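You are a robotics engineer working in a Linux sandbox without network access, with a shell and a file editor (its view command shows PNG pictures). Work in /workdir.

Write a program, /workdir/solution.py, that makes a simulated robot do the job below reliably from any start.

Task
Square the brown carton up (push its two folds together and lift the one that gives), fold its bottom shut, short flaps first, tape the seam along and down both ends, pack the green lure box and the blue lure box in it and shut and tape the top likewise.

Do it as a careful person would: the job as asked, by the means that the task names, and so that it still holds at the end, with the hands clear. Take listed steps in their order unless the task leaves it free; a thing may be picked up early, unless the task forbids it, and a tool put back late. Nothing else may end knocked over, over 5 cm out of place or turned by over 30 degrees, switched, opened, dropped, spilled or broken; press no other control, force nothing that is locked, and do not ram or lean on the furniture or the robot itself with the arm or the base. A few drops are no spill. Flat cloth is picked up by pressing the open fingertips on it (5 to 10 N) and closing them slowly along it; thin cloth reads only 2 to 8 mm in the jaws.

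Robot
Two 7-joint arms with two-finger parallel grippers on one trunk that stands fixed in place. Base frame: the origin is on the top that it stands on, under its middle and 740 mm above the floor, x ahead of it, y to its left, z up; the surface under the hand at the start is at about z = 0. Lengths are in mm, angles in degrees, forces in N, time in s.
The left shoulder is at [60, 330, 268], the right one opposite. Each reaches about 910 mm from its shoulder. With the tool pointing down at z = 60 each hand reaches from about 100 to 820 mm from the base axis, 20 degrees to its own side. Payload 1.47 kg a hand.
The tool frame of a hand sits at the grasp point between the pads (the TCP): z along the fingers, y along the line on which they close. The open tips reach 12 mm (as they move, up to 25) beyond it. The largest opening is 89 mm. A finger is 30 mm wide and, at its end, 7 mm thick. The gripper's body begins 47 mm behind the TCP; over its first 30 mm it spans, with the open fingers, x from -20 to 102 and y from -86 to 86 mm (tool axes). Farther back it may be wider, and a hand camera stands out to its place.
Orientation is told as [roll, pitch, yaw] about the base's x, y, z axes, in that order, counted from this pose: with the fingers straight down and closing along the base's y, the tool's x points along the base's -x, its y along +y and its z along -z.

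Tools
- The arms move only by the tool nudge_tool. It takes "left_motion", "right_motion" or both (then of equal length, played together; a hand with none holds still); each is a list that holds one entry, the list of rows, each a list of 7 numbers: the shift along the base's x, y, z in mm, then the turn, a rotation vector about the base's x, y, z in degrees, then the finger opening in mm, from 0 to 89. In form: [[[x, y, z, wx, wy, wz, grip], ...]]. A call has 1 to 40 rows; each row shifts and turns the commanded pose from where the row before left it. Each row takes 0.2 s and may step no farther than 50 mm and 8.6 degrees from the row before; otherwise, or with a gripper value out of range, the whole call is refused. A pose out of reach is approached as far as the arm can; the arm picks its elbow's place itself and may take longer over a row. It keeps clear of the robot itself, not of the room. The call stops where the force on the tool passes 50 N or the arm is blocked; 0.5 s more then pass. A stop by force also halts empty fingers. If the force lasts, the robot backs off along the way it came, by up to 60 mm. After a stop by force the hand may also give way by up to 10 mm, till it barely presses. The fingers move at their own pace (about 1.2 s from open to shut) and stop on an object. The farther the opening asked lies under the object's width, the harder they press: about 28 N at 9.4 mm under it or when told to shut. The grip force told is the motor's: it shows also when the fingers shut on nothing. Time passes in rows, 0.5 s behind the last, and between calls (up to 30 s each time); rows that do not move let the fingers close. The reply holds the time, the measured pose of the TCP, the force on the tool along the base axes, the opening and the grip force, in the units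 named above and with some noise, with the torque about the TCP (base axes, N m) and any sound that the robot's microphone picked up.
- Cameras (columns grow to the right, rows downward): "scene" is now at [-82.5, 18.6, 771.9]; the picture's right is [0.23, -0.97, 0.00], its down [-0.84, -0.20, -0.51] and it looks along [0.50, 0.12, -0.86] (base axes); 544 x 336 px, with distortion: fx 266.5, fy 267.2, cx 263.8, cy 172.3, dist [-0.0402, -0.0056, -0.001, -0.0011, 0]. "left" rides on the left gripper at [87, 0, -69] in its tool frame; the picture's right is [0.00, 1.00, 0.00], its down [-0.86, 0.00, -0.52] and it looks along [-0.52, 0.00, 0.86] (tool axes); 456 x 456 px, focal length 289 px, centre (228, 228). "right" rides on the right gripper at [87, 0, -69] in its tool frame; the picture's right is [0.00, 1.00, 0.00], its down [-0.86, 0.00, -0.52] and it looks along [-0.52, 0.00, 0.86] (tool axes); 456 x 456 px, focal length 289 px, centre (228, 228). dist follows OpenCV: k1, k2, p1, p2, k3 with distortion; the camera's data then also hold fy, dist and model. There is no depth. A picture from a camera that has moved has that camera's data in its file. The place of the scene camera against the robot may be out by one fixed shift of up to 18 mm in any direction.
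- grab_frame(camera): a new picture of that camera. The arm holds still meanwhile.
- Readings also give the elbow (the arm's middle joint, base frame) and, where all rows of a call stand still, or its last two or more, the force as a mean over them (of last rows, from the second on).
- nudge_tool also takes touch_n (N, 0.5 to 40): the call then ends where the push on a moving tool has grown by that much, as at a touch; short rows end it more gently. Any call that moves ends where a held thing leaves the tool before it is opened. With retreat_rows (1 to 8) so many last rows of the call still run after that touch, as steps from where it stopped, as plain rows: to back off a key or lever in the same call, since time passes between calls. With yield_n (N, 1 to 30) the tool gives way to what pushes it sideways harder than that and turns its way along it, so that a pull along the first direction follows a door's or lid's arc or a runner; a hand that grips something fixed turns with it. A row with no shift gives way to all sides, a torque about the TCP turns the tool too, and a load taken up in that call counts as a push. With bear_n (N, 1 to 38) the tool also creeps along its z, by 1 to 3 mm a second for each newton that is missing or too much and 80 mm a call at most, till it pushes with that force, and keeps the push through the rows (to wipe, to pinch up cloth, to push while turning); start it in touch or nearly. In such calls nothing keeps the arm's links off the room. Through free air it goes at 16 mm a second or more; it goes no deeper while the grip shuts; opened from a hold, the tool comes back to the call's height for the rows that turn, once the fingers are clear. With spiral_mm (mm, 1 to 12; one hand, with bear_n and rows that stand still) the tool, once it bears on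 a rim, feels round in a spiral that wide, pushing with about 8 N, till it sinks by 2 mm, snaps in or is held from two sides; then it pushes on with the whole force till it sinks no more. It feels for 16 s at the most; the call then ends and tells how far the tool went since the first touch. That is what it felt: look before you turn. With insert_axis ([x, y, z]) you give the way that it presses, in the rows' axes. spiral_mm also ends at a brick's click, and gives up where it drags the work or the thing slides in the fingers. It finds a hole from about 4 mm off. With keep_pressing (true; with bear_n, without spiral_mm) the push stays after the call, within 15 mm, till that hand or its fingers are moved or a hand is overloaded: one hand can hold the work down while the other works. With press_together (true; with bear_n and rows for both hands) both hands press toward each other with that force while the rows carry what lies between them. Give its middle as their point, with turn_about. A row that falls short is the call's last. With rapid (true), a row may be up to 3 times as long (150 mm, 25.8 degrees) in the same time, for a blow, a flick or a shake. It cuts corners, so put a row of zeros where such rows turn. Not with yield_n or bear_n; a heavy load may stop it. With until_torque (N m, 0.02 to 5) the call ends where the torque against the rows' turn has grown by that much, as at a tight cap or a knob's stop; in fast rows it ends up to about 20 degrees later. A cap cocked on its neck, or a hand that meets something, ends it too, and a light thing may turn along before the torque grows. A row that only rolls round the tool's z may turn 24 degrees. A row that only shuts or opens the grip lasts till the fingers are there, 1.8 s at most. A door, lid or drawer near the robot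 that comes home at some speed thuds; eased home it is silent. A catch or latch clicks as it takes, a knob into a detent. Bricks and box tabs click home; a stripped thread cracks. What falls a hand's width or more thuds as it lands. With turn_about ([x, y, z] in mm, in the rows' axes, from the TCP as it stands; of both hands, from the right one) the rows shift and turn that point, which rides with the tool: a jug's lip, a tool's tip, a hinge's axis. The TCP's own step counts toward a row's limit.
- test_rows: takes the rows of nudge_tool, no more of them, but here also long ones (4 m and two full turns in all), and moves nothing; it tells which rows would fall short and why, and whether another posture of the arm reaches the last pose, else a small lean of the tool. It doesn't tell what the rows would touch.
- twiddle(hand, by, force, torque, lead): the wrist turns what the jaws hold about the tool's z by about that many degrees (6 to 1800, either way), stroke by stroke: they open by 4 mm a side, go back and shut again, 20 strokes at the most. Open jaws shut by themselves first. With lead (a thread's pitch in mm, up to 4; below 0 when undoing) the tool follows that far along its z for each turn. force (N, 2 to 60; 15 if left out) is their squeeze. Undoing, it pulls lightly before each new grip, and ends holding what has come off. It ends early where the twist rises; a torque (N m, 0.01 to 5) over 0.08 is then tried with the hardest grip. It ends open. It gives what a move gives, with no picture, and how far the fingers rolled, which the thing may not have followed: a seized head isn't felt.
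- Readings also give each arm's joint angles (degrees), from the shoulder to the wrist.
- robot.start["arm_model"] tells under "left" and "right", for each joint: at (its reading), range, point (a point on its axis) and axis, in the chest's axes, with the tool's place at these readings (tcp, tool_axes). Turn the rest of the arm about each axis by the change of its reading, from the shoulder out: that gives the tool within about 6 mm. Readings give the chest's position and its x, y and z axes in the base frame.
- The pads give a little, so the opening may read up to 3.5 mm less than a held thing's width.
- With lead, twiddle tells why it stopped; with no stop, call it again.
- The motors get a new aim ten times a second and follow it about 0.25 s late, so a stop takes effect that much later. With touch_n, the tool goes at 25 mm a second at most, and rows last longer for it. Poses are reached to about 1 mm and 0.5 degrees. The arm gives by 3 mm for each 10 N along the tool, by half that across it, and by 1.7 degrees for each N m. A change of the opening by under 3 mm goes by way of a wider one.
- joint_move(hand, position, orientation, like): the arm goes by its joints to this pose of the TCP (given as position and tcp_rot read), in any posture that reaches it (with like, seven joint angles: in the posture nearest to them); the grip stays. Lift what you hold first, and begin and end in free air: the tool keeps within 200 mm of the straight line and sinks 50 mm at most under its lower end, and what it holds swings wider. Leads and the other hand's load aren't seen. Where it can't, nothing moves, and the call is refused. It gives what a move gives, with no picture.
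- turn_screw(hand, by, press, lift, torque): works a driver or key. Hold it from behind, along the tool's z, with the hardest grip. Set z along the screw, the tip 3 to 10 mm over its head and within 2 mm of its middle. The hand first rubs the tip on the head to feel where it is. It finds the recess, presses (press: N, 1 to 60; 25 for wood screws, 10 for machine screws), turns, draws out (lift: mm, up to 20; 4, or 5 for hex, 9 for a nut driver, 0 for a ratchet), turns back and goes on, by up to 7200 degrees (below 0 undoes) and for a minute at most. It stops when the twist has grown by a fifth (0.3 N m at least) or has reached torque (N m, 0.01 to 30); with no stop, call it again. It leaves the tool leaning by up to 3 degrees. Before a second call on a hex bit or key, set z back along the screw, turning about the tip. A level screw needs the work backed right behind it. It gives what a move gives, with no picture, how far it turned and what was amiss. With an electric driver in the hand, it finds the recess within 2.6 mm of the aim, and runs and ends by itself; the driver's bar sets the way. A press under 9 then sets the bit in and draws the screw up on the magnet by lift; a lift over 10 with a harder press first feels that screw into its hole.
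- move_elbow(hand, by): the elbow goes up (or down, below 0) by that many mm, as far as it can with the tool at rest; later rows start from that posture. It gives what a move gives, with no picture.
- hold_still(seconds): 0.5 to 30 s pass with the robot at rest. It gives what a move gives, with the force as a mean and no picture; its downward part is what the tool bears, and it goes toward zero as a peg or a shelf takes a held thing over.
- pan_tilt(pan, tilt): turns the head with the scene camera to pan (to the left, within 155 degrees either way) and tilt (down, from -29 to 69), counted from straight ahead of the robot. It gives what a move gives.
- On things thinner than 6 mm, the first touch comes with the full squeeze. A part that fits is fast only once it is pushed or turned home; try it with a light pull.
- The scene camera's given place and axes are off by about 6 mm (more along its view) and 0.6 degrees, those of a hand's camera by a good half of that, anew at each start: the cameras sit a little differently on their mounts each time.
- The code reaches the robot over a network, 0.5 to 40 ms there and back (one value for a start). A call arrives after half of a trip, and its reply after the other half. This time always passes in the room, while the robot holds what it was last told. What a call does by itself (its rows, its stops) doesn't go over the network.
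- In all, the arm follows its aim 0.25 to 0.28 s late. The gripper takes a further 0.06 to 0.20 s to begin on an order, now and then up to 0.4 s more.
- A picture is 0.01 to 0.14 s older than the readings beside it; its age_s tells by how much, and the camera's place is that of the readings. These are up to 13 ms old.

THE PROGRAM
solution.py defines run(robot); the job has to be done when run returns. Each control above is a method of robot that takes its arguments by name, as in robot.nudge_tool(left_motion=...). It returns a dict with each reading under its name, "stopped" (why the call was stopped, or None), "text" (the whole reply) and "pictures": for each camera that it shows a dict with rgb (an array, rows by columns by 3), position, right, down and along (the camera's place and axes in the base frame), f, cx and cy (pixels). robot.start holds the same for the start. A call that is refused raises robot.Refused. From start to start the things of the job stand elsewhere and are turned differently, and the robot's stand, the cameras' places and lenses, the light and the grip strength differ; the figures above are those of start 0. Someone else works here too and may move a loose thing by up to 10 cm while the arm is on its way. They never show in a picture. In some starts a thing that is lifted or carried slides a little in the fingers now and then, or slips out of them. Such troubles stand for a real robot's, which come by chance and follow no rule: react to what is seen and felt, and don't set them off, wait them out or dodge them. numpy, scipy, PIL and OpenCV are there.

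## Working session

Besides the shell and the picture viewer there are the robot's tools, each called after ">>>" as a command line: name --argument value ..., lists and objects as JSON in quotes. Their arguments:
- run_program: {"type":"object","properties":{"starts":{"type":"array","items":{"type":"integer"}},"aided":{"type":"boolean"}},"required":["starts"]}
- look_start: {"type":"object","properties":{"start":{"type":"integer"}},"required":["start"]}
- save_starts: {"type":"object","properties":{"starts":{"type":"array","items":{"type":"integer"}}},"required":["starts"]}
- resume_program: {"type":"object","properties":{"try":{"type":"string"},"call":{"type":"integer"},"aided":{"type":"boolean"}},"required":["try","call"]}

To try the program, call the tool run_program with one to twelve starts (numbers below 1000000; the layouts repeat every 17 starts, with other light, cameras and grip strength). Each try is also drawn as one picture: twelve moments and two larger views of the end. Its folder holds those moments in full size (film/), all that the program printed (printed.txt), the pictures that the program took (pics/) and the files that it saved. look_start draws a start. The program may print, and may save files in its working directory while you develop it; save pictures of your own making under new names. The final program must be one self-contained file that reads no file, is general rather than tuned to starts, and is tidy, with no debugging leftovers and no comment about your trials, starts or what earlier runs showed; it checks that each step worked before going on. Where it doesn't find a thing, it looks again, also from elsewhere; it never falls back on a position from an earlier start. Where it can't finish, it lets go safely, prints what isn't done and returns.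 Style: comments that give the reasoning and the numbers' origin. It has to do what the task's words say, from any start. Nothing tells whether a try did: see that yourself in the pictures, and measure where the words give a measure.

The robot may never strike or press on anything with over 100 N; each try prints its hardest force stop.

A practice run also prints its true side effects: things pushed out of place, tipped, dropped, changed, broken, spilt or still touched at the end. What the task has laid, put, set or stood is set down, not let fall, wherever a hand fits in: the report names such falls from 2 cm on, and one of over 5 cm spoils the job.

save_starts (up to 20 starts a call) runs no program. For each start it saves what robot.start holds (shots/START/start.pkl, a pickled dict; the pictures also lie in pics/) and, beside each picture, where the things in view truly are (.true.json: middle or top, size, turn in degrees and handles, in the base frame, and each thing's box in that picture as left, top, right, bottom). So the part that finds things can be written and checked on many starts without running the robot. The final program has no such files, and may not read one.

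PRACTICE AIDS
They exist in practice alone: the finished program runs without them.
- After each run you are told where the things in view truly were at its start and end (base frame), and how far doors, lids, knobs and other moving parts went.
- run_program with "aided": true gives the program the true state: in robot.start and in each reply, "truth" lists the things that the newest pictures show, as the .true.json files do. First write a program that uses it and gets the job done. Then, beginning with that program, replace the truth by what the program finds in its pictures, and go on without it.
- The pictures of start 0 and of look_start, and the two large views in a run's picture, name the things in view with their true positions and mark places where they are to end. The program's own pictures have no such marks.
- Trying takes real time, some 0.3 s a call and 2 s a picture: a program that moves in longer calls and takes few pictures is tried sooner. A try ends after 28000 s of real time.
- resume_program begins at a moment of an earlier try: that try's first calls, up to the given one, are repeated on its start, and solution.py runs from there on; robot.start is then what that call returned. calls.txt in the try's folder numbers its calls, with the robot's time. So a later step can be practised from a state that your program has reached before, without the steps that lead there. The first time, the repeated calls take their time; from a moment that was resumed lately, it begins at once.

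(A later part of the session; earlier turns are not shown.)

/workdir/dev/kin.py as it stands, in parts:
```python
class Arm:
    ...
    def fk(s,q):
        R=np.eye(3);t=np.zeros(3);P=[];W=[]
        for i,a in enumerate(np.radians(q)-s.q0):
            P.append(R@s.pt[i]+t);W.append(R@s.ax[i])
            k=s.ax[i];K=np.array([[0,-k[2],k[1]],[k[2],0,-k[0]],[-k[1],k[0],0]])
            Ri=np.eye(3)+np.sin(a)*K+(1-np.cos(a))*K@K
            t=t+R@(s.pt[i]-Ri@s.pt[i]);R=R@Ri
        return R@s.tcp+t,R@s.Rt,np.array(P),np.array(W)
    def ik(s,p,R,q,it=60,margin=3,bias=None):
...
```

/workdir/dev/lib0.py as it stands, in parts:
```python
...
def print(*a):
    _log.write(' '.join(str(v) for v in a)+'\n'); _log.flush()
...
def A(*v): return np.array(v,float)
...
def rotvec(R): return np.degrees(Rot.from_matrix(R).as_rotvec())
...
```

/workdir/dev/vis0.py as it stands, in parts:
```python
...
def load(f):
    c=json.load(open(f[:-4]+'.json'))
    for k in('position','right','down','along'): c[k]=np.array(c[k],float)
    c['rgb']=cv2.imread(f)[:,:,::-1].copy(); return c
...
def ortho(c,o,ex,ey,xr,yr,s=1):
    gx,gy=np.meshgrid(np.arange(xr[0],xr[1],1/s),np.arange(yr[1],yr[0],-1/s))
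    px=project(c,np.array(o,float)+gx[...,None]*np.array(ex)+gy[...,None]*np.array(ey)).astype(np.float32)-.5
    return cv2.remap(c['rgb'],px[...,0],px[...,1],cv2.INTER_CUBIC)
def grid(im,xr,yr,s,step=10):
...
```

View /workdir/v/a.png

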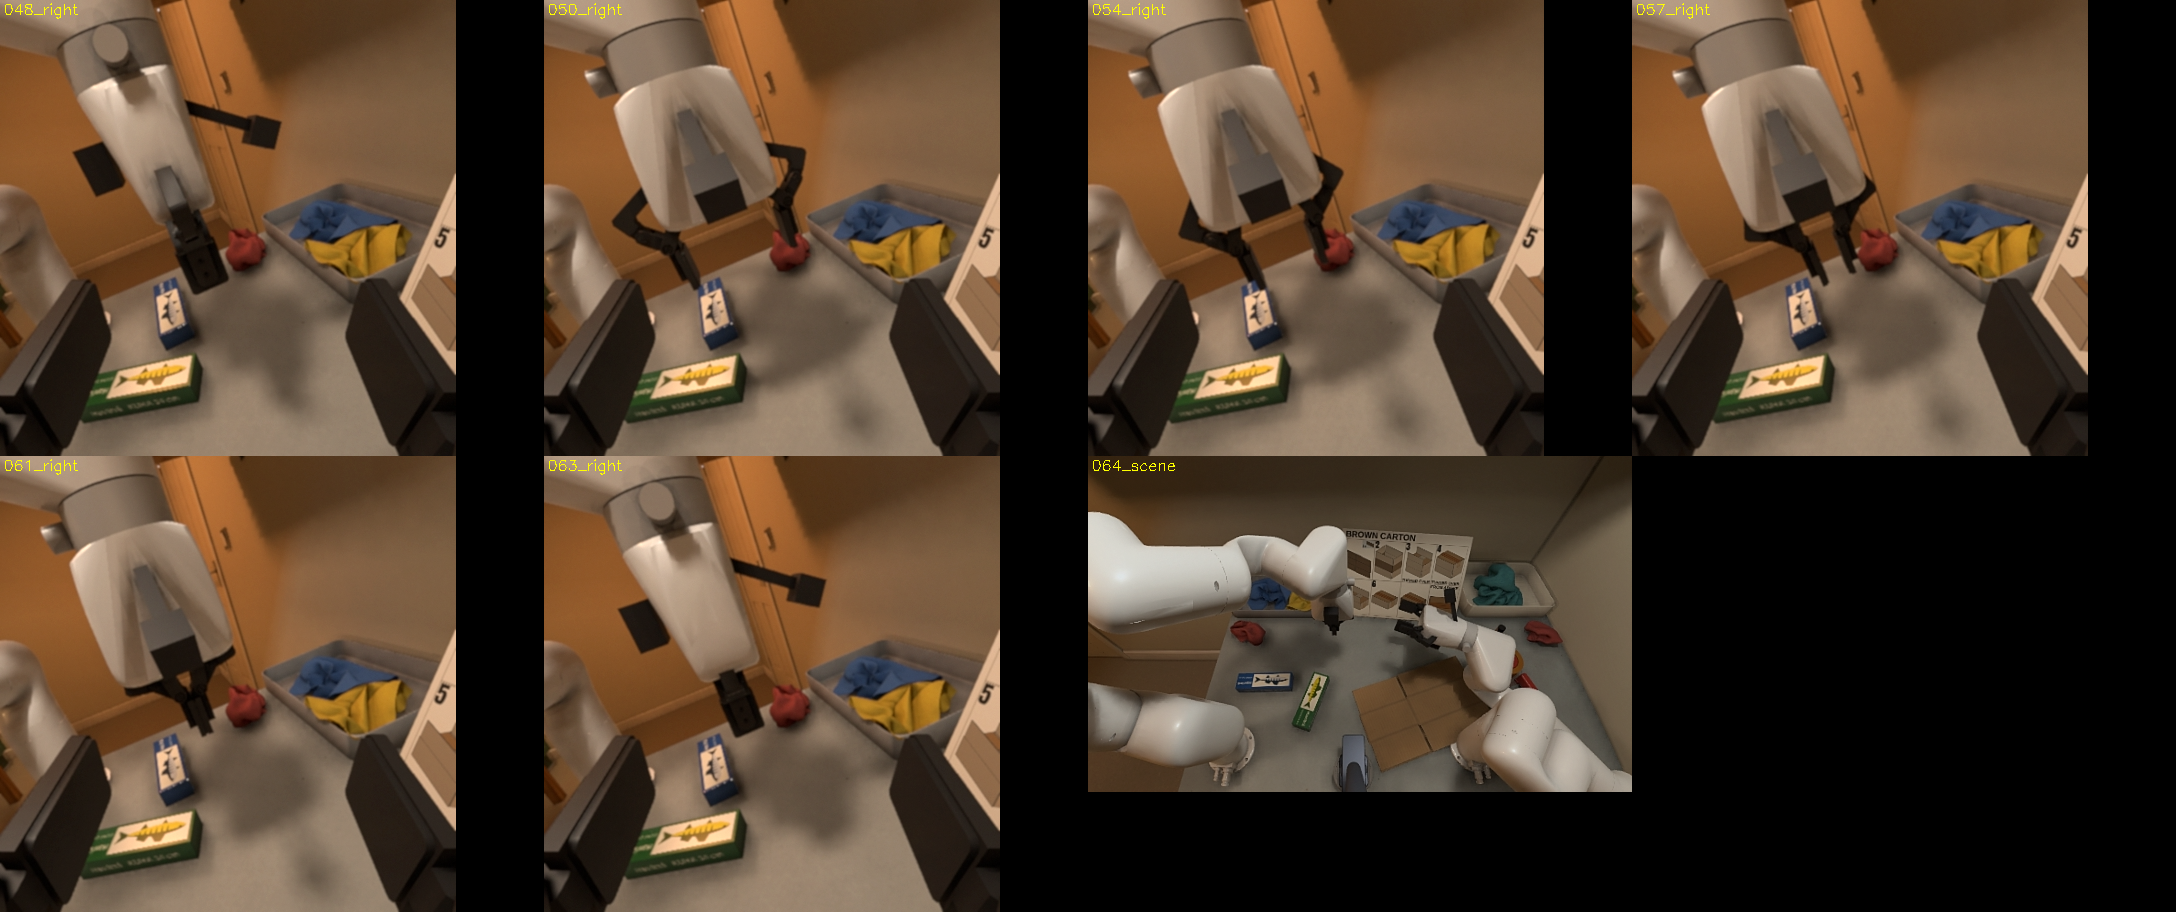

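```bash
cd /workdir/dev && cat > t.py <<'EOF'
from vis0 import *
P='../runs/013_start7/pics/'
ims=[]
for n in(63,48,50,54,57,61):
    c=load(P+f'{n:03d}_right.png')
    xr=(-100,110);yr=(-30,190)
    ims.append(grid(ortho(c,[330,50,200],[1,0,0],[0,0,1],xr,yr,2.6),xr,yr,2.6))
cv2.imwrite('../v/a.png',np.vstack([np.hstack(ims[:3]),np.hstack(ims[3:])]))
import os;os.chdir('/tmp')
exec(open('/workdir/dev/lib0.py').read());exec(open('/workdir/dev/kin.py').read())
import builtins;print=builtins.print
D,M=pickle.load(open('/workdir/runs/013_start7/d.pkl','rb'))
arms={h:Arm(M[h],A(0,0,267.8)) for h in M}
for h,q0,q1,t in D[:30]:
    a=arms[h];p0,R0=a.fk(q0)[:2];p1,R1=a.fk(q1)[:2];w=rotvec(R1@R0.T);q=np.array(q0)
    for s in np.linspace(0,1,21)[1:]:
        q,e=a.ik(p0+(p1-p0)*s,Rot.from_rotvec(np.radians(w*s)).as_matrix()@R0,q)
    print(h[0],np.array(q1),q-q1)
EOF
python3 t.py; grep -A1 elbow ../runs/013_start7/log.txt | cut -c1-200
```

```text
l [ 30.6 -30.7   2.  146.1  12.5  73.7   3.9] [ 0.3 -0.  -0.2  0.  -0.1 -0.   0.1]
r [ 17.6 -30.8  15.5 124.1  -3.1  85.3  40.9] [ 0.2  0.  -0.1  0.  -0.1 -0.   0.1]
l [ 21.9 -45.1  -6.4 140.3  25.5  86.7  22.5] [ 0.4 -0.  -0.3  0.  -0.2 -0.1  0.2]
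r [ 45.4 -36.  -24.1 162.8  14.9  30.  -34.5] [ 0.4 -0.1 -0.5  0.  -0.6 -0.1  0.4]
l [ 24.6 -13.8 -18.9 116.8  17.6  96.8  -3.5] [ 0.7 -0.1 -0.6  0.  -0.1 -0.1  0.1]
r [ -3.2 -26.4  12.5 123.5  -3.6  94.9  65.3] [ 0.7  0.  -0.5  0.  -0.2  0.   0.2]
l [ 26.8 -15.1 -11.  130.6  14.5  78.    5.5] [ 0.4 -0.  -0.4  0.  -0.1 -0.   0.1]
r [ 19.8 -58.6  37.7 169.3  -5.1  56.6  80.7] [-0.6 -0.4  0.7  0.   0.9 -0.1 -0.7]
l [ 20.6 -65.6  17.1 151.7   1.4  76.6  54. ] [-1.6 -0.5  0.9  0.   1.2  0.  -1.3]
r [ 28.2 -69.4  -5.9 160.6 -22.9  67.4  10.4] [ 0.3 -0.1 -0.2  0.  -0.3  0.1  0.3]
l [  4.7 -46.3  36.7 130.2  -6.3  84.5  70.5] [ 0.1  0.  -0.1  0.  -0.1 -0.   0.1]
r [ 42.9 -25.  -21.3 134.2 -10.8  87.3 -19. ] [-0.1 -0.   0.1  0.   0.  -0.  -0. ]
l [ -3.7 -15.    9.3 136.4  18.   82.4  54.4] [ 0.1 -0.1 -0.1  0.1 -0.  -0.1  0. ]
r [ 18.9 -60.5 -23.5 152.2   6.6  80.3  16. ] [ 0.2 -0.  -0.1 -0.  -0.1 -0.   0.1]
l [  6.  -28.9  -2.  126.7  29.1  87.6   4.5] [ 0.1 -0.  -0.1  0.  -0.  -0.   0. ]
r [ 25.5 -39.2   5.4 165.4 -10.5  25.6  16.1] [-0.2 -0.   0.3  0.   0.3 -0.  -0.2]
l [ -4.1 -22.8  23.7 122.9 -12.6  97.3  47.6] [-0.2 -0.   0.1  0.   0.  -0.  -0.1]
r [  6.2 -78.7  28.5 163.3  -1.7  71.4  75. ] [-0.3 -0.2  0.2  0.   0.3  0.  -0.3]
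l [  5.7 -23.5   2.  127.5  -0.1  96.5 -19.1] [-0.1 -0.   0.1  0.   0.  -0.  -0. ]
r [ 22.2 -21.9   5.9 122.9 -15.3 108.4 -10.9] [ 0.8  0.  -0.7 -0.  -0.1  0.1  0.2]
l [ 26.1 -60.9  29.1 163.4   8.4  60.3  -4.1] [-0.2 -0.1  0.2 -0.   0.2  0.  -0.2]
r [  6.2 -25.5   2.8 143.3  16.1  65.   52.9] [ 0.7  0.  -0.6  0.  -0.3 -0.1  0.2]
l [ -1.9 -17.3   1.4 133.9  14.9  79.    4.5] [-0.5 -0.   0.4 -0.   0.1  0.  -0.1]
r [ 16.6 -39.6  17.9 140.3  14.7  84.5  69. ] [-1.  -0.2  0.7 -0.   0.4  0.2 -0.5]
l [ -6.2 -34.6  27.8 133.2  10.4  84.5  73.7] [-0.2 -0.1  0.1  0.   0.1 -0.  -0.1]
r [  7.9 -37.6  -1.  151.3  16.2  75.5  53.9] [ 0.3 -0.  -0.3  0.  -0.2 -0.1  0.2]
l [ 10.2 -73.4  27.2 159.8   2.4  72.6  59.2] [ 0.5  0.3 -0.3 -0.  -0.5 -0.1  0.5]
r [ 27.6 -54.7 -24.2 140.7   3.   72.7 -19. ] [-0.1 -0.   0.   0.   0.  -0.  -0. ]
l [  8.7 -45.8  -5.7 141.4  25.1  67.7  51.5] [ 0.2 -0.  -0.1  0.  -0.1 -0.1  0.1]
r [ 20.3 -48.6 -10.8 135.1  -1.3  85.    0.1] [ 0.3 -0.  -0.1  0.  -0.1 -0.   0.2]
[elbow] t=66.9 
     left [266.6, 238.0, 287.9] [15.5, 24.4, -179.5] F [-1.2, -1.0, 0.0] M [0.0, 0.01, 0.03] w 89.0 0.0 q [63, -93, -21, 164, -33, 81, 53]
[elbow] t=68.2 
     left [265.8, 237.9, 287.8] [15.3, 24.4, -179.5] F [-0.3, 0.2, 0.0] M [-0.01, 0.03, -0.02] w 89.0 0.0 q [30, -85, -7, 167, -5, 69, 25]
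--
[elbow] t=69.5 
     right [317.6, -264.7, 181.9] [-20.0, 12.3, 144.4] F [0.5, -0.4, 0.2] M [0.01, 0.03, -0.02] w 88.8 0.0 q [36, -72, -31, 176, -36, 52, 69]
[elbow] t=70.8 
     right [317.5, -264.9, 181.9] [-19.9, 12.3, 144.4] F [-0.5, -0.6, -0.9] M [0.02, -0.03, -0.02] w 88.8 0.0 q [15, -66, -6, 177, -1, 45, 46]
```

View /workdir/v/a.png

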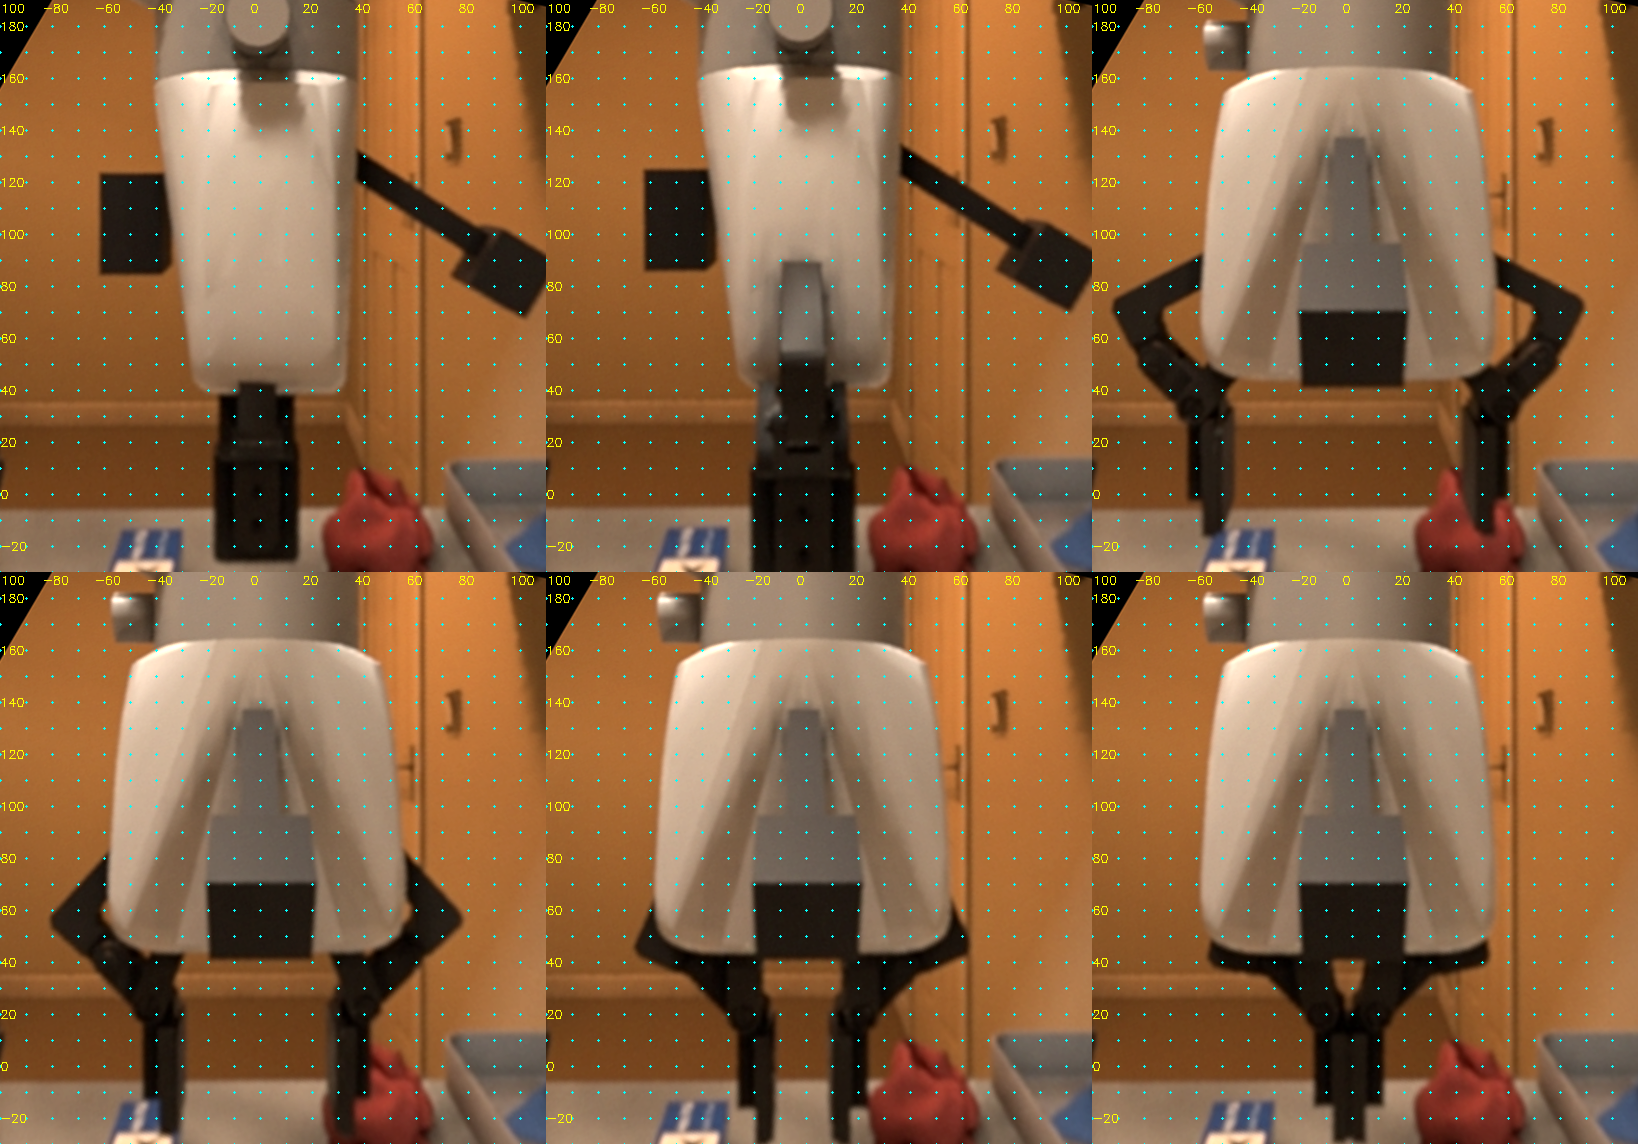

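```bash
cd /workdir; ls; ls dev runs; cat dev/lib0.py; cat dev/kin.py; cat dev/mk.sh dev/pr
```

```text
__pycache__
dev
pics
runs
shots
solution.py
start0
v
dev:
e1.py
e2.py
e3.py
e4.py
e5.py
e6.py
e7.py
kin.py
lib0.py
mk.sh
mont.py
pr
t.py
vis0.py

runs:
002_start10
003_start10
004_start6
005_start6
006_start12
007_start12
008_start12
009_start12
010_start12
011_start7
012_start7
013_start7
import numpy as np, cv2, json, pickle
from scipy.spatial.transform import Rotation as Rot

_log=open('log.txt','w')
def print(*a):
    _log.write(' '.join(str(v) for v in a)+'\n'); _log.flush()
R_DOWN = np.array([[-1.,0,0],[0,1,0],[0,0,-1]])
def A(*v): return np.array(v,float)
def unit(v): v=np.asarray(v,float); return v/np.linalg.norm(v)
def rot(axis,deg): return Rot.from_rotvec(unit(axis)*np.radians(deg)).as_matrix()
def rpy2R(rpy): return Rot.from_euler('xyz',rpy,degrees=True).as_matrix()@R_DOWN
def R2rpy(R): return Rot.from_matrix(R@R_DOWN.T).as_euler('xyz',degrees=True)
def rotvec(R): return np.degrees(Rot.from_matrix(R).as_rotvec())
def frame(z,x=None,y=None):
    z=unit(z)
    if x is not None:
        x=unit(np.asarray(x,float)-z*np.dot(x,z)); y=np.cross(z,x)
    else:
        y=unit(np.asarray(y,float)-z*np.dot(y,z)); x=np.cross(y,z)
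    return np.column_stack([x,y,z])
def down(yaw): return rot((0,0,1),yaw)@R_DOWN
X,Y,Z=np.eye(3)

class Bot:
    def __init__(s,robot):
        s.r=robot; s.last=robot.start; s.n=0
        s.p={};s.R={};s.g={}
        for h in('left','right'):
            s.sync(h); s.g[h]=min(89,s.last[h+'_width']) if s.last[h+'_grip_force']<3 else 0
    def pose(s,h): return np.array(s.last[h+'_position']),rpy2R(s.last[h+'_tcp_rot'])
    def sync(s,h): s.p[h],s.R[h]=s.pose(h)
    def take(s,rep):
        s.last={**s.last,**rep}; return rep
    def show(s,tag,hs=('left','right')):
        l=s.last
        print(f"[{tag}] t={l['time_s']}",(l['stopped'] or '')[:110])
        for h in hs: print('    ',h,l[h+'_position'],l[h+'_tcp_rot'],'F',l[h+'_wrist_force'],'M',l[h+'_moment'],'w',l[h+'_width'],l[h+'_grip_force'],'q',[int(v) for v in l[h+'_joint angles']])
        extra=[t for t in l['text'].split('\n') if not t.startswith(('left_','right_','time_s','chest','head','left joints','right joints','stopped'))]
        if extra: print('    ',extra)
    def play(s,paths,step=40,turn=8,tag=None,**kw):
        """paths: hand -> list of (p,R,g) waypoints, equal counts"""
        rows={h:[] for h in paths}; cmd={h:[] for h in paths}
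        cur={h:(s.p[h],s.R[h],s.g[h]) for h in paths}
        for k in range(len(next(iter(paths.values())))):
            n=1;d={}
            for h in paths:
                p,R,g=paths[h][k]; p0,R0,g0=cur[h]
                p=p0 if p is None else np.array(p,float); R=R0 if R is None else R; g=g0 if g is None else g
                w=rotvec(R@R0.T); d[h]=(p,R,g,w)
                n=max(n,int(np.ceil(np.linalg.norm(p-p0)/step-1e-6)),int(np.ceil(np.linalg.norm(w)/turn-1e-6)))
            for h in paths:
                p,R,g,w=d[h]; p0,R0,g0=cur[h]
                for i in range(n):
                    rows[h].append([*map(float,(p-p0)/n),*map(float,w/n),float(g)])
                    cmd[h].append((p0+(p-p0)*(i+1)/n,Rot.from_rotvec(np.radians(w*(i+1)/n)).as_matrix()@R0,g))
                cur[h]=(p,R,g)
        N=len(rows[h])
        for i in range(0,N,40):
            rep=s.take(s.r.nudge_tool(**{h+'_motion':[rows[h][i:i+40]] for h in paths},**kw))
            for h in paths: s.p[h],s.R[h],s.g[h]=cmd[h][min(i+40,N)-1]
            if rep['stopped'] or 'out of reach' in rep['text']:
                for h in paths: s.sync(h)
                break
        if tag: s.show(tag,list(paths))
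        return rep
    def go(s,h,p=None,R=None,g=None,**kw): return s.play({h:[(p,R,g)]},**kw)
    def jmove(s,h,p,R,like=None,tag=None):
        kw={} if like is None else {'like':[float(v) for v in like]}
        rep=s.take(s.r.joint_move(hand=h,position=[float(v) for v in p],orientation=[float(v) for v in R2rpy(R)],**kw))
        s.sync(h)
        if tag: s.show(tag,[h])
        return rep
    def pic(s,cam):
        rep=s.take(s.r.grab_frame(camera=cam)); return rep['pictures'][cam]
    def truth(s,key=''):
        for t in s.last.get('truth',[]):
            if key in t['name']: print('      T',{k:v for k,v in t.items() if k not in('box','moves','shut_open')})
CAM_AT=A(87,0,-69)
CAM_R=np.column_stack([A(0,1,0),unit((-.856,0,-.517)),unit((-.517,0,.856))])
def look_pose(eye,target,downdir):
    al=unit(np.array(target,float)-eye); dn=unit(np.array(downdir,float)-al*np.dot(downdir,al)); rt=np.cross(dn,al)
    R=np.column_stack([rt,dn,al])@CAM_R.T
    return np.array(eye,float)-R@CAM_AT,R

def tr(b,key):
    return next((t for t in b.last.get('truth',[]) if t['name'].endswith(key)),None)
def brief(b,only=None):
    out=[]
    for t in b.last.get('truth',[]):
        n=t['name']
        if 'carton ' in n and 'leaflet' not in n:
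            n=''.join(w[0] for w in n.replace('brown carton ','').split())
            out.append(f"{n}:{t.get('now',t.get('yaw'))}@{[int(v) for v in t.get('pivot',t.get('top'))]}".replace(' ',''))
        elif 'gun' in n or 'tape' in n: out.append(f"{n}:{t.get('centre')} yaw {t.get('yaw')} tilt {t.get('tilt')}")
    print('      T',' '.join(sorted(o for o in out if only is None or o.split(':')[0] in only.split())))
def at(R,pt,off): return np.array(pt,float)-R@np.array(off,float)
np.set_printoptions(precision=1,suppress=True,linewidth=200)
def gunframe(b):
    t=tr(b,'tape gun'); a=rot(Z,t['yaw'])@X
    return A(*t['centre']),a,np.cross(Z,a)
def hold(b,t=1,tag=None,hs=('left','right')):
    b.take(b.r.hold_still(seconds=t))
    if tag: b.show(tag,hs)
def gun_pose(roller,s,h,grip=-50,beta=0):
    """tool pose for roller centre, travel dir s, handle elevation h"""
    hd=s*np.cos(np.radians(h))+Z*np.sin(np.radians(h)); a=-hd; c=np.cross(Z,s); bb=np.cross(c,a)
    return np.array(roller,float)+a*(grip-141)+bb*33, rot(bb,-beta)@frame(-c,x=-a)
class Arm:
    def __init__(s,m,chest):
        s.q0=np.radians(m['at']); s.rng=np.array(m['range'],float)
        s.pt=np.array(m['point'],float)+chest; s.ax=np.array([unit(a) for a in m['axis']])
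        s.tcp=np.array(m['tcp'],float)+chest
        U,_,V=np.linalg.svd(np.array(m['tool_axes']).T); s.Rt=U@V
    def fk(s,q):
        R=np.eye(3);t=np.zeros(3);P=[];W=[]
        for i,a in enumerate(np.radians(q)-s.q0):
            P.append(R@s.pt[i]+t);W.append(R@s.ax[i])
            k=s.ax[i];K=np.array([[0,-k[2],k[1]],[k[2],0,-k[0]],[-k[1],k[0],0]])
            Ri=np.eye(3)+np.sin(a)*K+(1-np.cos(a))*K@K
            t=t+R@(s.pt[i]-Ri@s.pt[i]);R=R@Ri
        return R@s.tcp+t,R@s.Rt,np.array(P),np.array(W)
    def ik(s,p,R,q,it=60,margin=3,bias=None):
        q=np.array(q,float)
        for i in range(it):
            p0,R0,P,W=s.fk(q)
            e=np.r_[p-p0,200*np.radians(rotvec(R@R0.T))]
            err=np.linalg.norm(e)
            if err<.3 and (bias is None or i>it-15): break
            J=np.vstack([np.cross(W,p0-P).T,200*W.T])
            if err>80:e*=80/err
            Ji=J.T@np.linalg.inv(J@J.T+100*np.eye(6))
            dq=np.degrees(Ji@e)
            if bias is not None and i<=it-15: dq+=(np.eye(7)-Ji@J)@(bias(q))
            q=np.clip(q+dq,s.rng[:,0]+margin,s.rng[:,1]-margin)
        return q,err
#!/bin/bash
cd /workdir/dev; cat "$@" > ../solution.py; python3 -m py_compile ../solution.py && echo ok
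#!/bin/bash
# print latest run's printed.txt
d=$(ls -d /workdir/runs/* | sort | tail -${N:-1} | head -1); echo $d; cut -c1-${W:-230} $d/log.txt $d/printed.txt
```

```bash
cd /workdir; cat dev/e3.py; echo ------; cat dev/e6.py; echo -----; cat dev/vis0.py; cat dev/mont.py
```

```text
def flat(b):
    w=tr(b,'back wall'); pr=A(*w['pivot']); v=unit(-A(*w['axis'])); u=np.cross(Z,v); pr[2]=0
    return pr,u,v
def run(robot):
    b=Bot(robot)
    b.take(robot.pan_tilt(pan=-15,tilt=62))
    b.pic('scene')
    pr,u,v=flat(b); c=pr+u*240; yaw=np.degrees(np.arctan2(v[1],v[0]))
    b.go('left',c+Z*200,down(yaw-90),tag='above')
    b.go('left',c+Z*30)
    b.go('left',c+Z*10,touch_n=3,step=3)
    b.go('left',b.p['left']+A(0,0,-3),tag='press')
    b.go('left',A(290,-45,b.p['left'][2]),down(-90),step=15,tag='drag')
    b.go('left',b.p['left']+A(0,0,150),g=0,tag='up')
    b.pic('left');brief(b,'bw')
    pr,u,v=flat(b); pl=pr+370*u
    RL=frame(-Z,x=u); RR=frame(-Z,x=-u)
    E=(-15,0,24.5)
    b.go('left',at(RL,pl+u*15+Z*150,E),RL,tag='jl')
    b.go('right',(400,-300,250),down(0),g=0)
    b.jmove('right',at(RR,pr-u*15+Z*150,E),RR,like=[-40,-40,50,160,50,60,50],tag='jr')
    b.play({'left':[(at(RL,pl+u*15+Z*8,E),RL,0),(at(RL,pl+u*15+Z*1,E),RL,0)],'right':[(at(RR,pr-u*15+Z*8,E),RR,0),(at(RR,pr-u*15+Z*1,E),RR,0)]},step=20,tag='down')
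    b.go('left',at(RL,pl+Z*1,E),step=5,tag='l in')
    b.go('right',at(RR,pr+u*10+Z*1,E),step=3,touch_n=8,tag='r in')
    p0=b.p['right'].copy()
    b.go('right',p0+u*14,step=3,tag='push')
    b.pic('right');brief(b,'bw lw rw')
    def arc(th):
        t=np.radians(th); return -u*(150*np.cos(t)+4*np.sin(t))+Z*150*np.sin(t)+u*np.interp(th,[2,10,30],[14,14,5])
    def to(a,c,tag):
        b.play({'right':[(p0+u*14+arc(t)-arc(2),None,None) for t in np.linspace(a,c,int(abs(c-a)/3)+2)[1:]]},tag=tag)
        b.pic('right');brief(b,'bw lw rw')
    to(2,10,'10');to(10,20,'20');to(20,40,'40');to(40,60,'60');to(60,80,'80');to(80,90,'90')
    for k in range(3):
        b.go('right',b.p['right']-u*30,step=10,tag='back')
        b.pic('right');brief(b,'bw lw rw')
    b.take(robot.hold_still(seconds=20))
    b.pic('right');brief(b,'bw lw rw');b.pic('scene')
------
def run(robot):
    b=Bot(robot)
    b.take(robot.pan_tilt(pan=-10,tilt=60))
    b.go('left',(330,200,300))
    b.go('right',(330,-450,250),down(0))
    b.pic('right'); o,a,bb=gunframe(b)
    g=o-50*a-17*bb; R=frame(-Z,x=-a)
    b.go('right',g+Z*100,R,g=55,tag='above')
    b.go('right',g+Z*2,step=15,tag='down')
    b.go('right',g=0); hold(b,1,'grip',['right']); b.pic('right')
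    b.go('right',g+Z*100,step=15); hold(b,1,'lifted',['right']); b.pic('right');brief(b,'red')
    b.go('right',(330,-450,280),down(0),tag='up')
    s=-Y
    b.go('right',*gun_pose(A(360,-80,70),s,60),tag='ready'); hold(b,1,'ready',['right'])
    p,R=look_pose(A(200,20,170),A(360,-110,20),A(.7,-.7,-.2))
    b.go('left',p,R,tag='look'); b.pic('left'); b.pic('scene'); b.pic('right');brief(b,'red')
    b.go('right',*gun_pose(A(360,-80,22),s,60))
    b.go('right',*gun_pose(A(360,-80,0),s,60),step=2,touch_n=4,tag='touch')
    b.go('right',b.p['right']-Z*2);hold(b,1,'press',['right']); b.pic('left')
    for k in range(4):
        b.go('right',b.p['right']+s*25,step=8,tag='roll'); b.pic('left')
    b.go('right',b.p['right']+Z*30+s*20,step=8,tag='lift'); b.pic('left')
    b.pic('scene')
-----
import numpy as np, cv2, json
def load(f):
    c=json.load(open(f[:-4]+'.json'))
    for k in('position','right','down','along'): c[k]=np.array(c[k],float)
    c['rgb']=cv2.imread(f)[:,:,::-1].copy(); return c
def project(c,P):
    d=np.asarray(P,float)-c['position']; z=d@c['along']; x=d@c['right']/z; y=d@c['down']/z
    if 'dist' in c:
        k1,k2,p1,p2,k3=c['dist']; r=x*x+y*y; g=1+k1*r+k2*r*r+k3*r**3
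        x,y=x*g+2*p1*x*y+p2*(r+2*x*x),y*g+p1*(r+2*y*y)+2*p2*x*y
    return np.stack([c['cx']+c['f']*x,c['cy']+c.get('fy',c['f'])*y],-1)
def ray(c,px):
    px=np.asarray(px,float); x=(px[...,0]-c['cx'])/c['f']; y=(px[...,1]-c['cy'])/c.get('fy',c['f'])
    return x[...,None]*c['right']+y[...,None]*c['down']+c['along']
def tri(obs):
    M=np.zeros((3,3));v=np.zeros(3)
    for c,px in obs:
        d=ray(c,px);d/=np.linalg.norm(d);Q=np.eye(3)-np.outer(d,d);M+=Q;v+=Q@c['position']
    p=np.linalg.solve(M,v); return p,[np.round(project(c,p)-px,1) for c,px in obs]
def ortho(c,o,ex,ey,xr,yr,s=1):
    gx,gy=np.meshgrid(np.arange(xr[0],xr[1],1/s),np.arange(yr[1],yr[0],-1/s))
    px=project(c,np.array(o,float)+gx[...,None]*np.array(ex)+gy[...,None]*np.array(ey)).astype(np.float32)-.5
    return cv2.remap(c['rgb'],px[...,0],px[...,1],cv2.INTER_CUBIC)
def grid(im,xr,yr,s,step=10):
    im=np.clip(im[:,:,::-1]*min(2.5,220/np.percentile(im,99)),0,255).astype(np.uint8).copy()
    for x in range(int(np.ceil(xr[0]/step))*step,int(xr[1]),step):
        for y in range(int(np.ceil(yr[0]/step))*step,int(yr[1]),step):
            cv2.circle(im,(int((x-xr[0])*s),int((yr[1]-y)*s)),1,(255,255,0),-1)
        if x%(2*step)==0: cv2.putText(im,str(x),(int((x-xr[0])*s)-10,12),0,.4,(0,255,255),1)
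    for y in range(int(np.ceil(yr[0]/step))*step,int(yr[1]),step):
        if y%(2*step)==0: cv2.putText(im,str(y),(0,int((yr[1]-y)*s)+4),0,.4,(0,255,255),1)
    return im
import sys,cv2,numpy as np,glob,os
# usage: mont.py out cols scale files...
out=sys.argv[1];cols=int(sys.argv[2]);sc=float(sys.argv[3]);fs=sys.argv[4:]
ims=[]
for f in fs:
    im=cv2.imread(f)
    g=min(2.2,215/np.percentile(im,99.3))
    im=np.clip(im*g,0,255).astype(np.uint8)
    im=cv2.resize(im,None,fx=sc,fy=sc,interpolation=cv2.INTER_CUBIC if sc>1 else cv2.INTER_AREA)
    cv2.putText(im,os.path.basename(f)[:-4],(3,14),0,.5,(0,255,255),1)
    ims.append(im)
H=max(i.shape[0] for i in ims);W=max(i.shape[1] for i in ims)
ims=[cv2.copyMakeBorder(i,0,H-i.shape[0],0,W-i.shape[1],0) for i in ims]
while len(ims)%cols: ims.append(ims[0]*0)
cv2.imwrite(out,np.vstack([np.hstack(ims[i:i+cols]) for i in range(0,len(ims),cols)]))
```

View /workdir/start0/pics/000_scene.png

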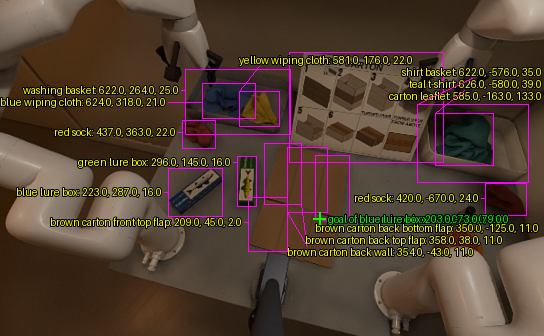

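```bash
cd /workdir/dev; cat > t.py <<'E'
import pickle,os
os.chdir('/tmp')
exec(open('/workdir/dev/lib0.py').read().replace("def print","def _p"));exec(open('/workdir/dev/kin.py').read())
s=pickle.load(open('/workdir/shots/7/start.pkl','rb'))
print(s.keys())
a=Arm(s['arm_model']['right'],A(0,0,267.8))
p,R,P,W=a.fk(np.zeros(7));print(p,R,P,W,sep='\n')
p,R,P,W=a.fk([0,0,0,90,0,90,0]);print(p,R,P,W,sep='\n')
import json,glob
for n in range(17):
    T={}
    for f in glob.glob(f'/workdir/shots/{n}/pics/*.true.json'):
        j=json.load(open(f)); j=j if isinstance(j,list) else j.get('things',j)
        for t in j:T[t['name']]=t
    o=[n]
    for k in T:
        if k in('green lure box','blue lure box','carton leaflet') or 'gun' in k: o+= [k[:5],[int(v) for v in T[k].get('centre',T[k].get('top'))[:2]],T[k].get('yaw')]
    w=T.get('brown carton back wall'); 
    if w:o+=['bw',[int(v) for v in w['pivot'][:2]],round(float(np.degrees(np.arctan2(-w['axis'][1],-w['axis'][0]))))]
    print(*o)
E
python3 t.py; python3 -c "import matplotlib; print(matplotlib.__version__)"
```

```text
dict_keys(['stopped', 'text', 'time_s', 'left_position', 'left_tcp_rot', 'left_wrist_force', 'left_moment', 'left_width', 'left_grip_force', 'left_joint angles', 'left_elbow', 'right_position', 'right_tcp_rot', 'right_wrist_force', 'right_moment', 'right_width', 'right_grip_force', 'right_joint angles', 'right_elbow', 'chest position', 'chest axes', 'head pan, tilt', 'pictures', 'arm_model'])
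[ -41.2 -330.1 1150. ]
[[-1.  0. -0.]
 [-0. -1. -0.]
 [-0. -0.  1.]]
[[  60.  -330.   267.8]
 [  60.  -330.   267.8]
 [  60.  -330.   560.8]
 [ 112.5 -330.1  560.8]
 [  34.9 -330.   903.3]
 [  34.9 -330.   903.3]
 [ -41.2 -330.  1000.2]]
[[ 0.  0.  1.]
 [ 0.  1.  0.]
 [-0. -0.  1.]
 [ 0.  1.  0.]
 [-0. -0.  1.]
 [ 0.  1.  0.]
 [-0. -0.  1.]]
[ 531.  -330.1  391.6]
[[ 1. -0.  0.]
 [-0. -1.  0.]
 [ 0. -0. -1.]]
[[  60.  -330.   267.8]
 [  60.  -330.   267.8]
 [  60.  -330.   560.8]
 [ 112.5 -330.1  560.8]
 [ 454.9 -330.1  638.4]
 [ 454.9 -330.1  638.4]
 [ 531.  -330.1  541.4]]
[[ 0.  0.  1.]
 [ 0.  1.  0.]
 [-0. -0.  1.]
 [ 0.  1.  0.]
 [ 1. -0.  0.]
 [ 0.  1.  0.]
 [ 0.  0. -1.]]
0 green [296, 145] 12.0 blue  [223, 287] 149.0 carto [585, -163] -86.0 bw [464, -49] 87
1 green [79, 181] 120.0 blue  [270, 210] -160.0 carto [569, -143] -90.0 red t [214, -524] 13.0 bw [342, -288] 27
2 green [273, 93] -157.0 blue  [276, 251] -31.0 carto [620, -151] -90.0 bw [124, -337] 0
3 green [201, 44] -157.0 blue  [188, 212] 109.0 carto [550, -220] -93.0 red t [239, -555] 17.0 bw [69, -402] -12
4 green [215, 125] -12.0 blue  [106, 224] 7.0 carto [551, -158] -83.0 bw [258, -325] 10
5 green [280, 98] 86.0 blue  [240, 286] -128.0 carto [620, -151] -90.0 bw [125, -337] 0
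6 green [229, 78] -177.0 blue  [218, 293] -147.0 carto [576, -156] -81.0 bw [242, -345] 2
7 green [192, 120] 162.0 blue  [249, 267] 92.0 carto [596, -173] -96.0 red t [275, -505] 17.0 bw [230, -384] 19
8 green [312, 116] -176.0 blue  [295, 238] -19.0 carto [617, -185] -91.0 bw [259, -362] 20
9 green [262, 151] 1.0 blue  [255, 330] -124.0 carto [574, -167] -93.0 bw [102, -417] -10
10 green [239, 184] 12.0 blue  [215, 334] 152.0 carto [584, -113] -91.0 red t [187, -471] 7.0
11 green [227, 159] 157.0 blue  [273, 327] 38.0 carto [565, -162] -87.0 bw [40, -341] -24
12 green [311, 236] -118.0 blue  [183, 260] 107.0 carto [584, -159] -89.0 red t [177, -525] 1.0 bw [266, -360] 23
13 green [299, 163] 111.0 blue  [111, 149] -171.0 carto [583, -216] -82.0 bw [235, -313] 18
14 green [220, 101] -159.0 blue  [290, 314] -31.0 carto [589, -159] -94.0 red t [199, -486] -13.0 bw [70, -380] -13
15 green [254, 130] 178.0 blue  [240, 268] 136.0 carto [610, -163] -94.0 red t [189, -530] 20.0 bw [120, -412] -9
16 green [129, 113] -36.0 blue  [299, 316] -98.0 carto [556, -166] -92.0Traceback (most recent call last):
  File "<string>", line 1, in <module>
    import matplotlib; print(matplotlib.__version__)
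    ^^^^^^^^^^^^^^^^^
ModuleNotFoundError: No module named 'matplotlib'
```

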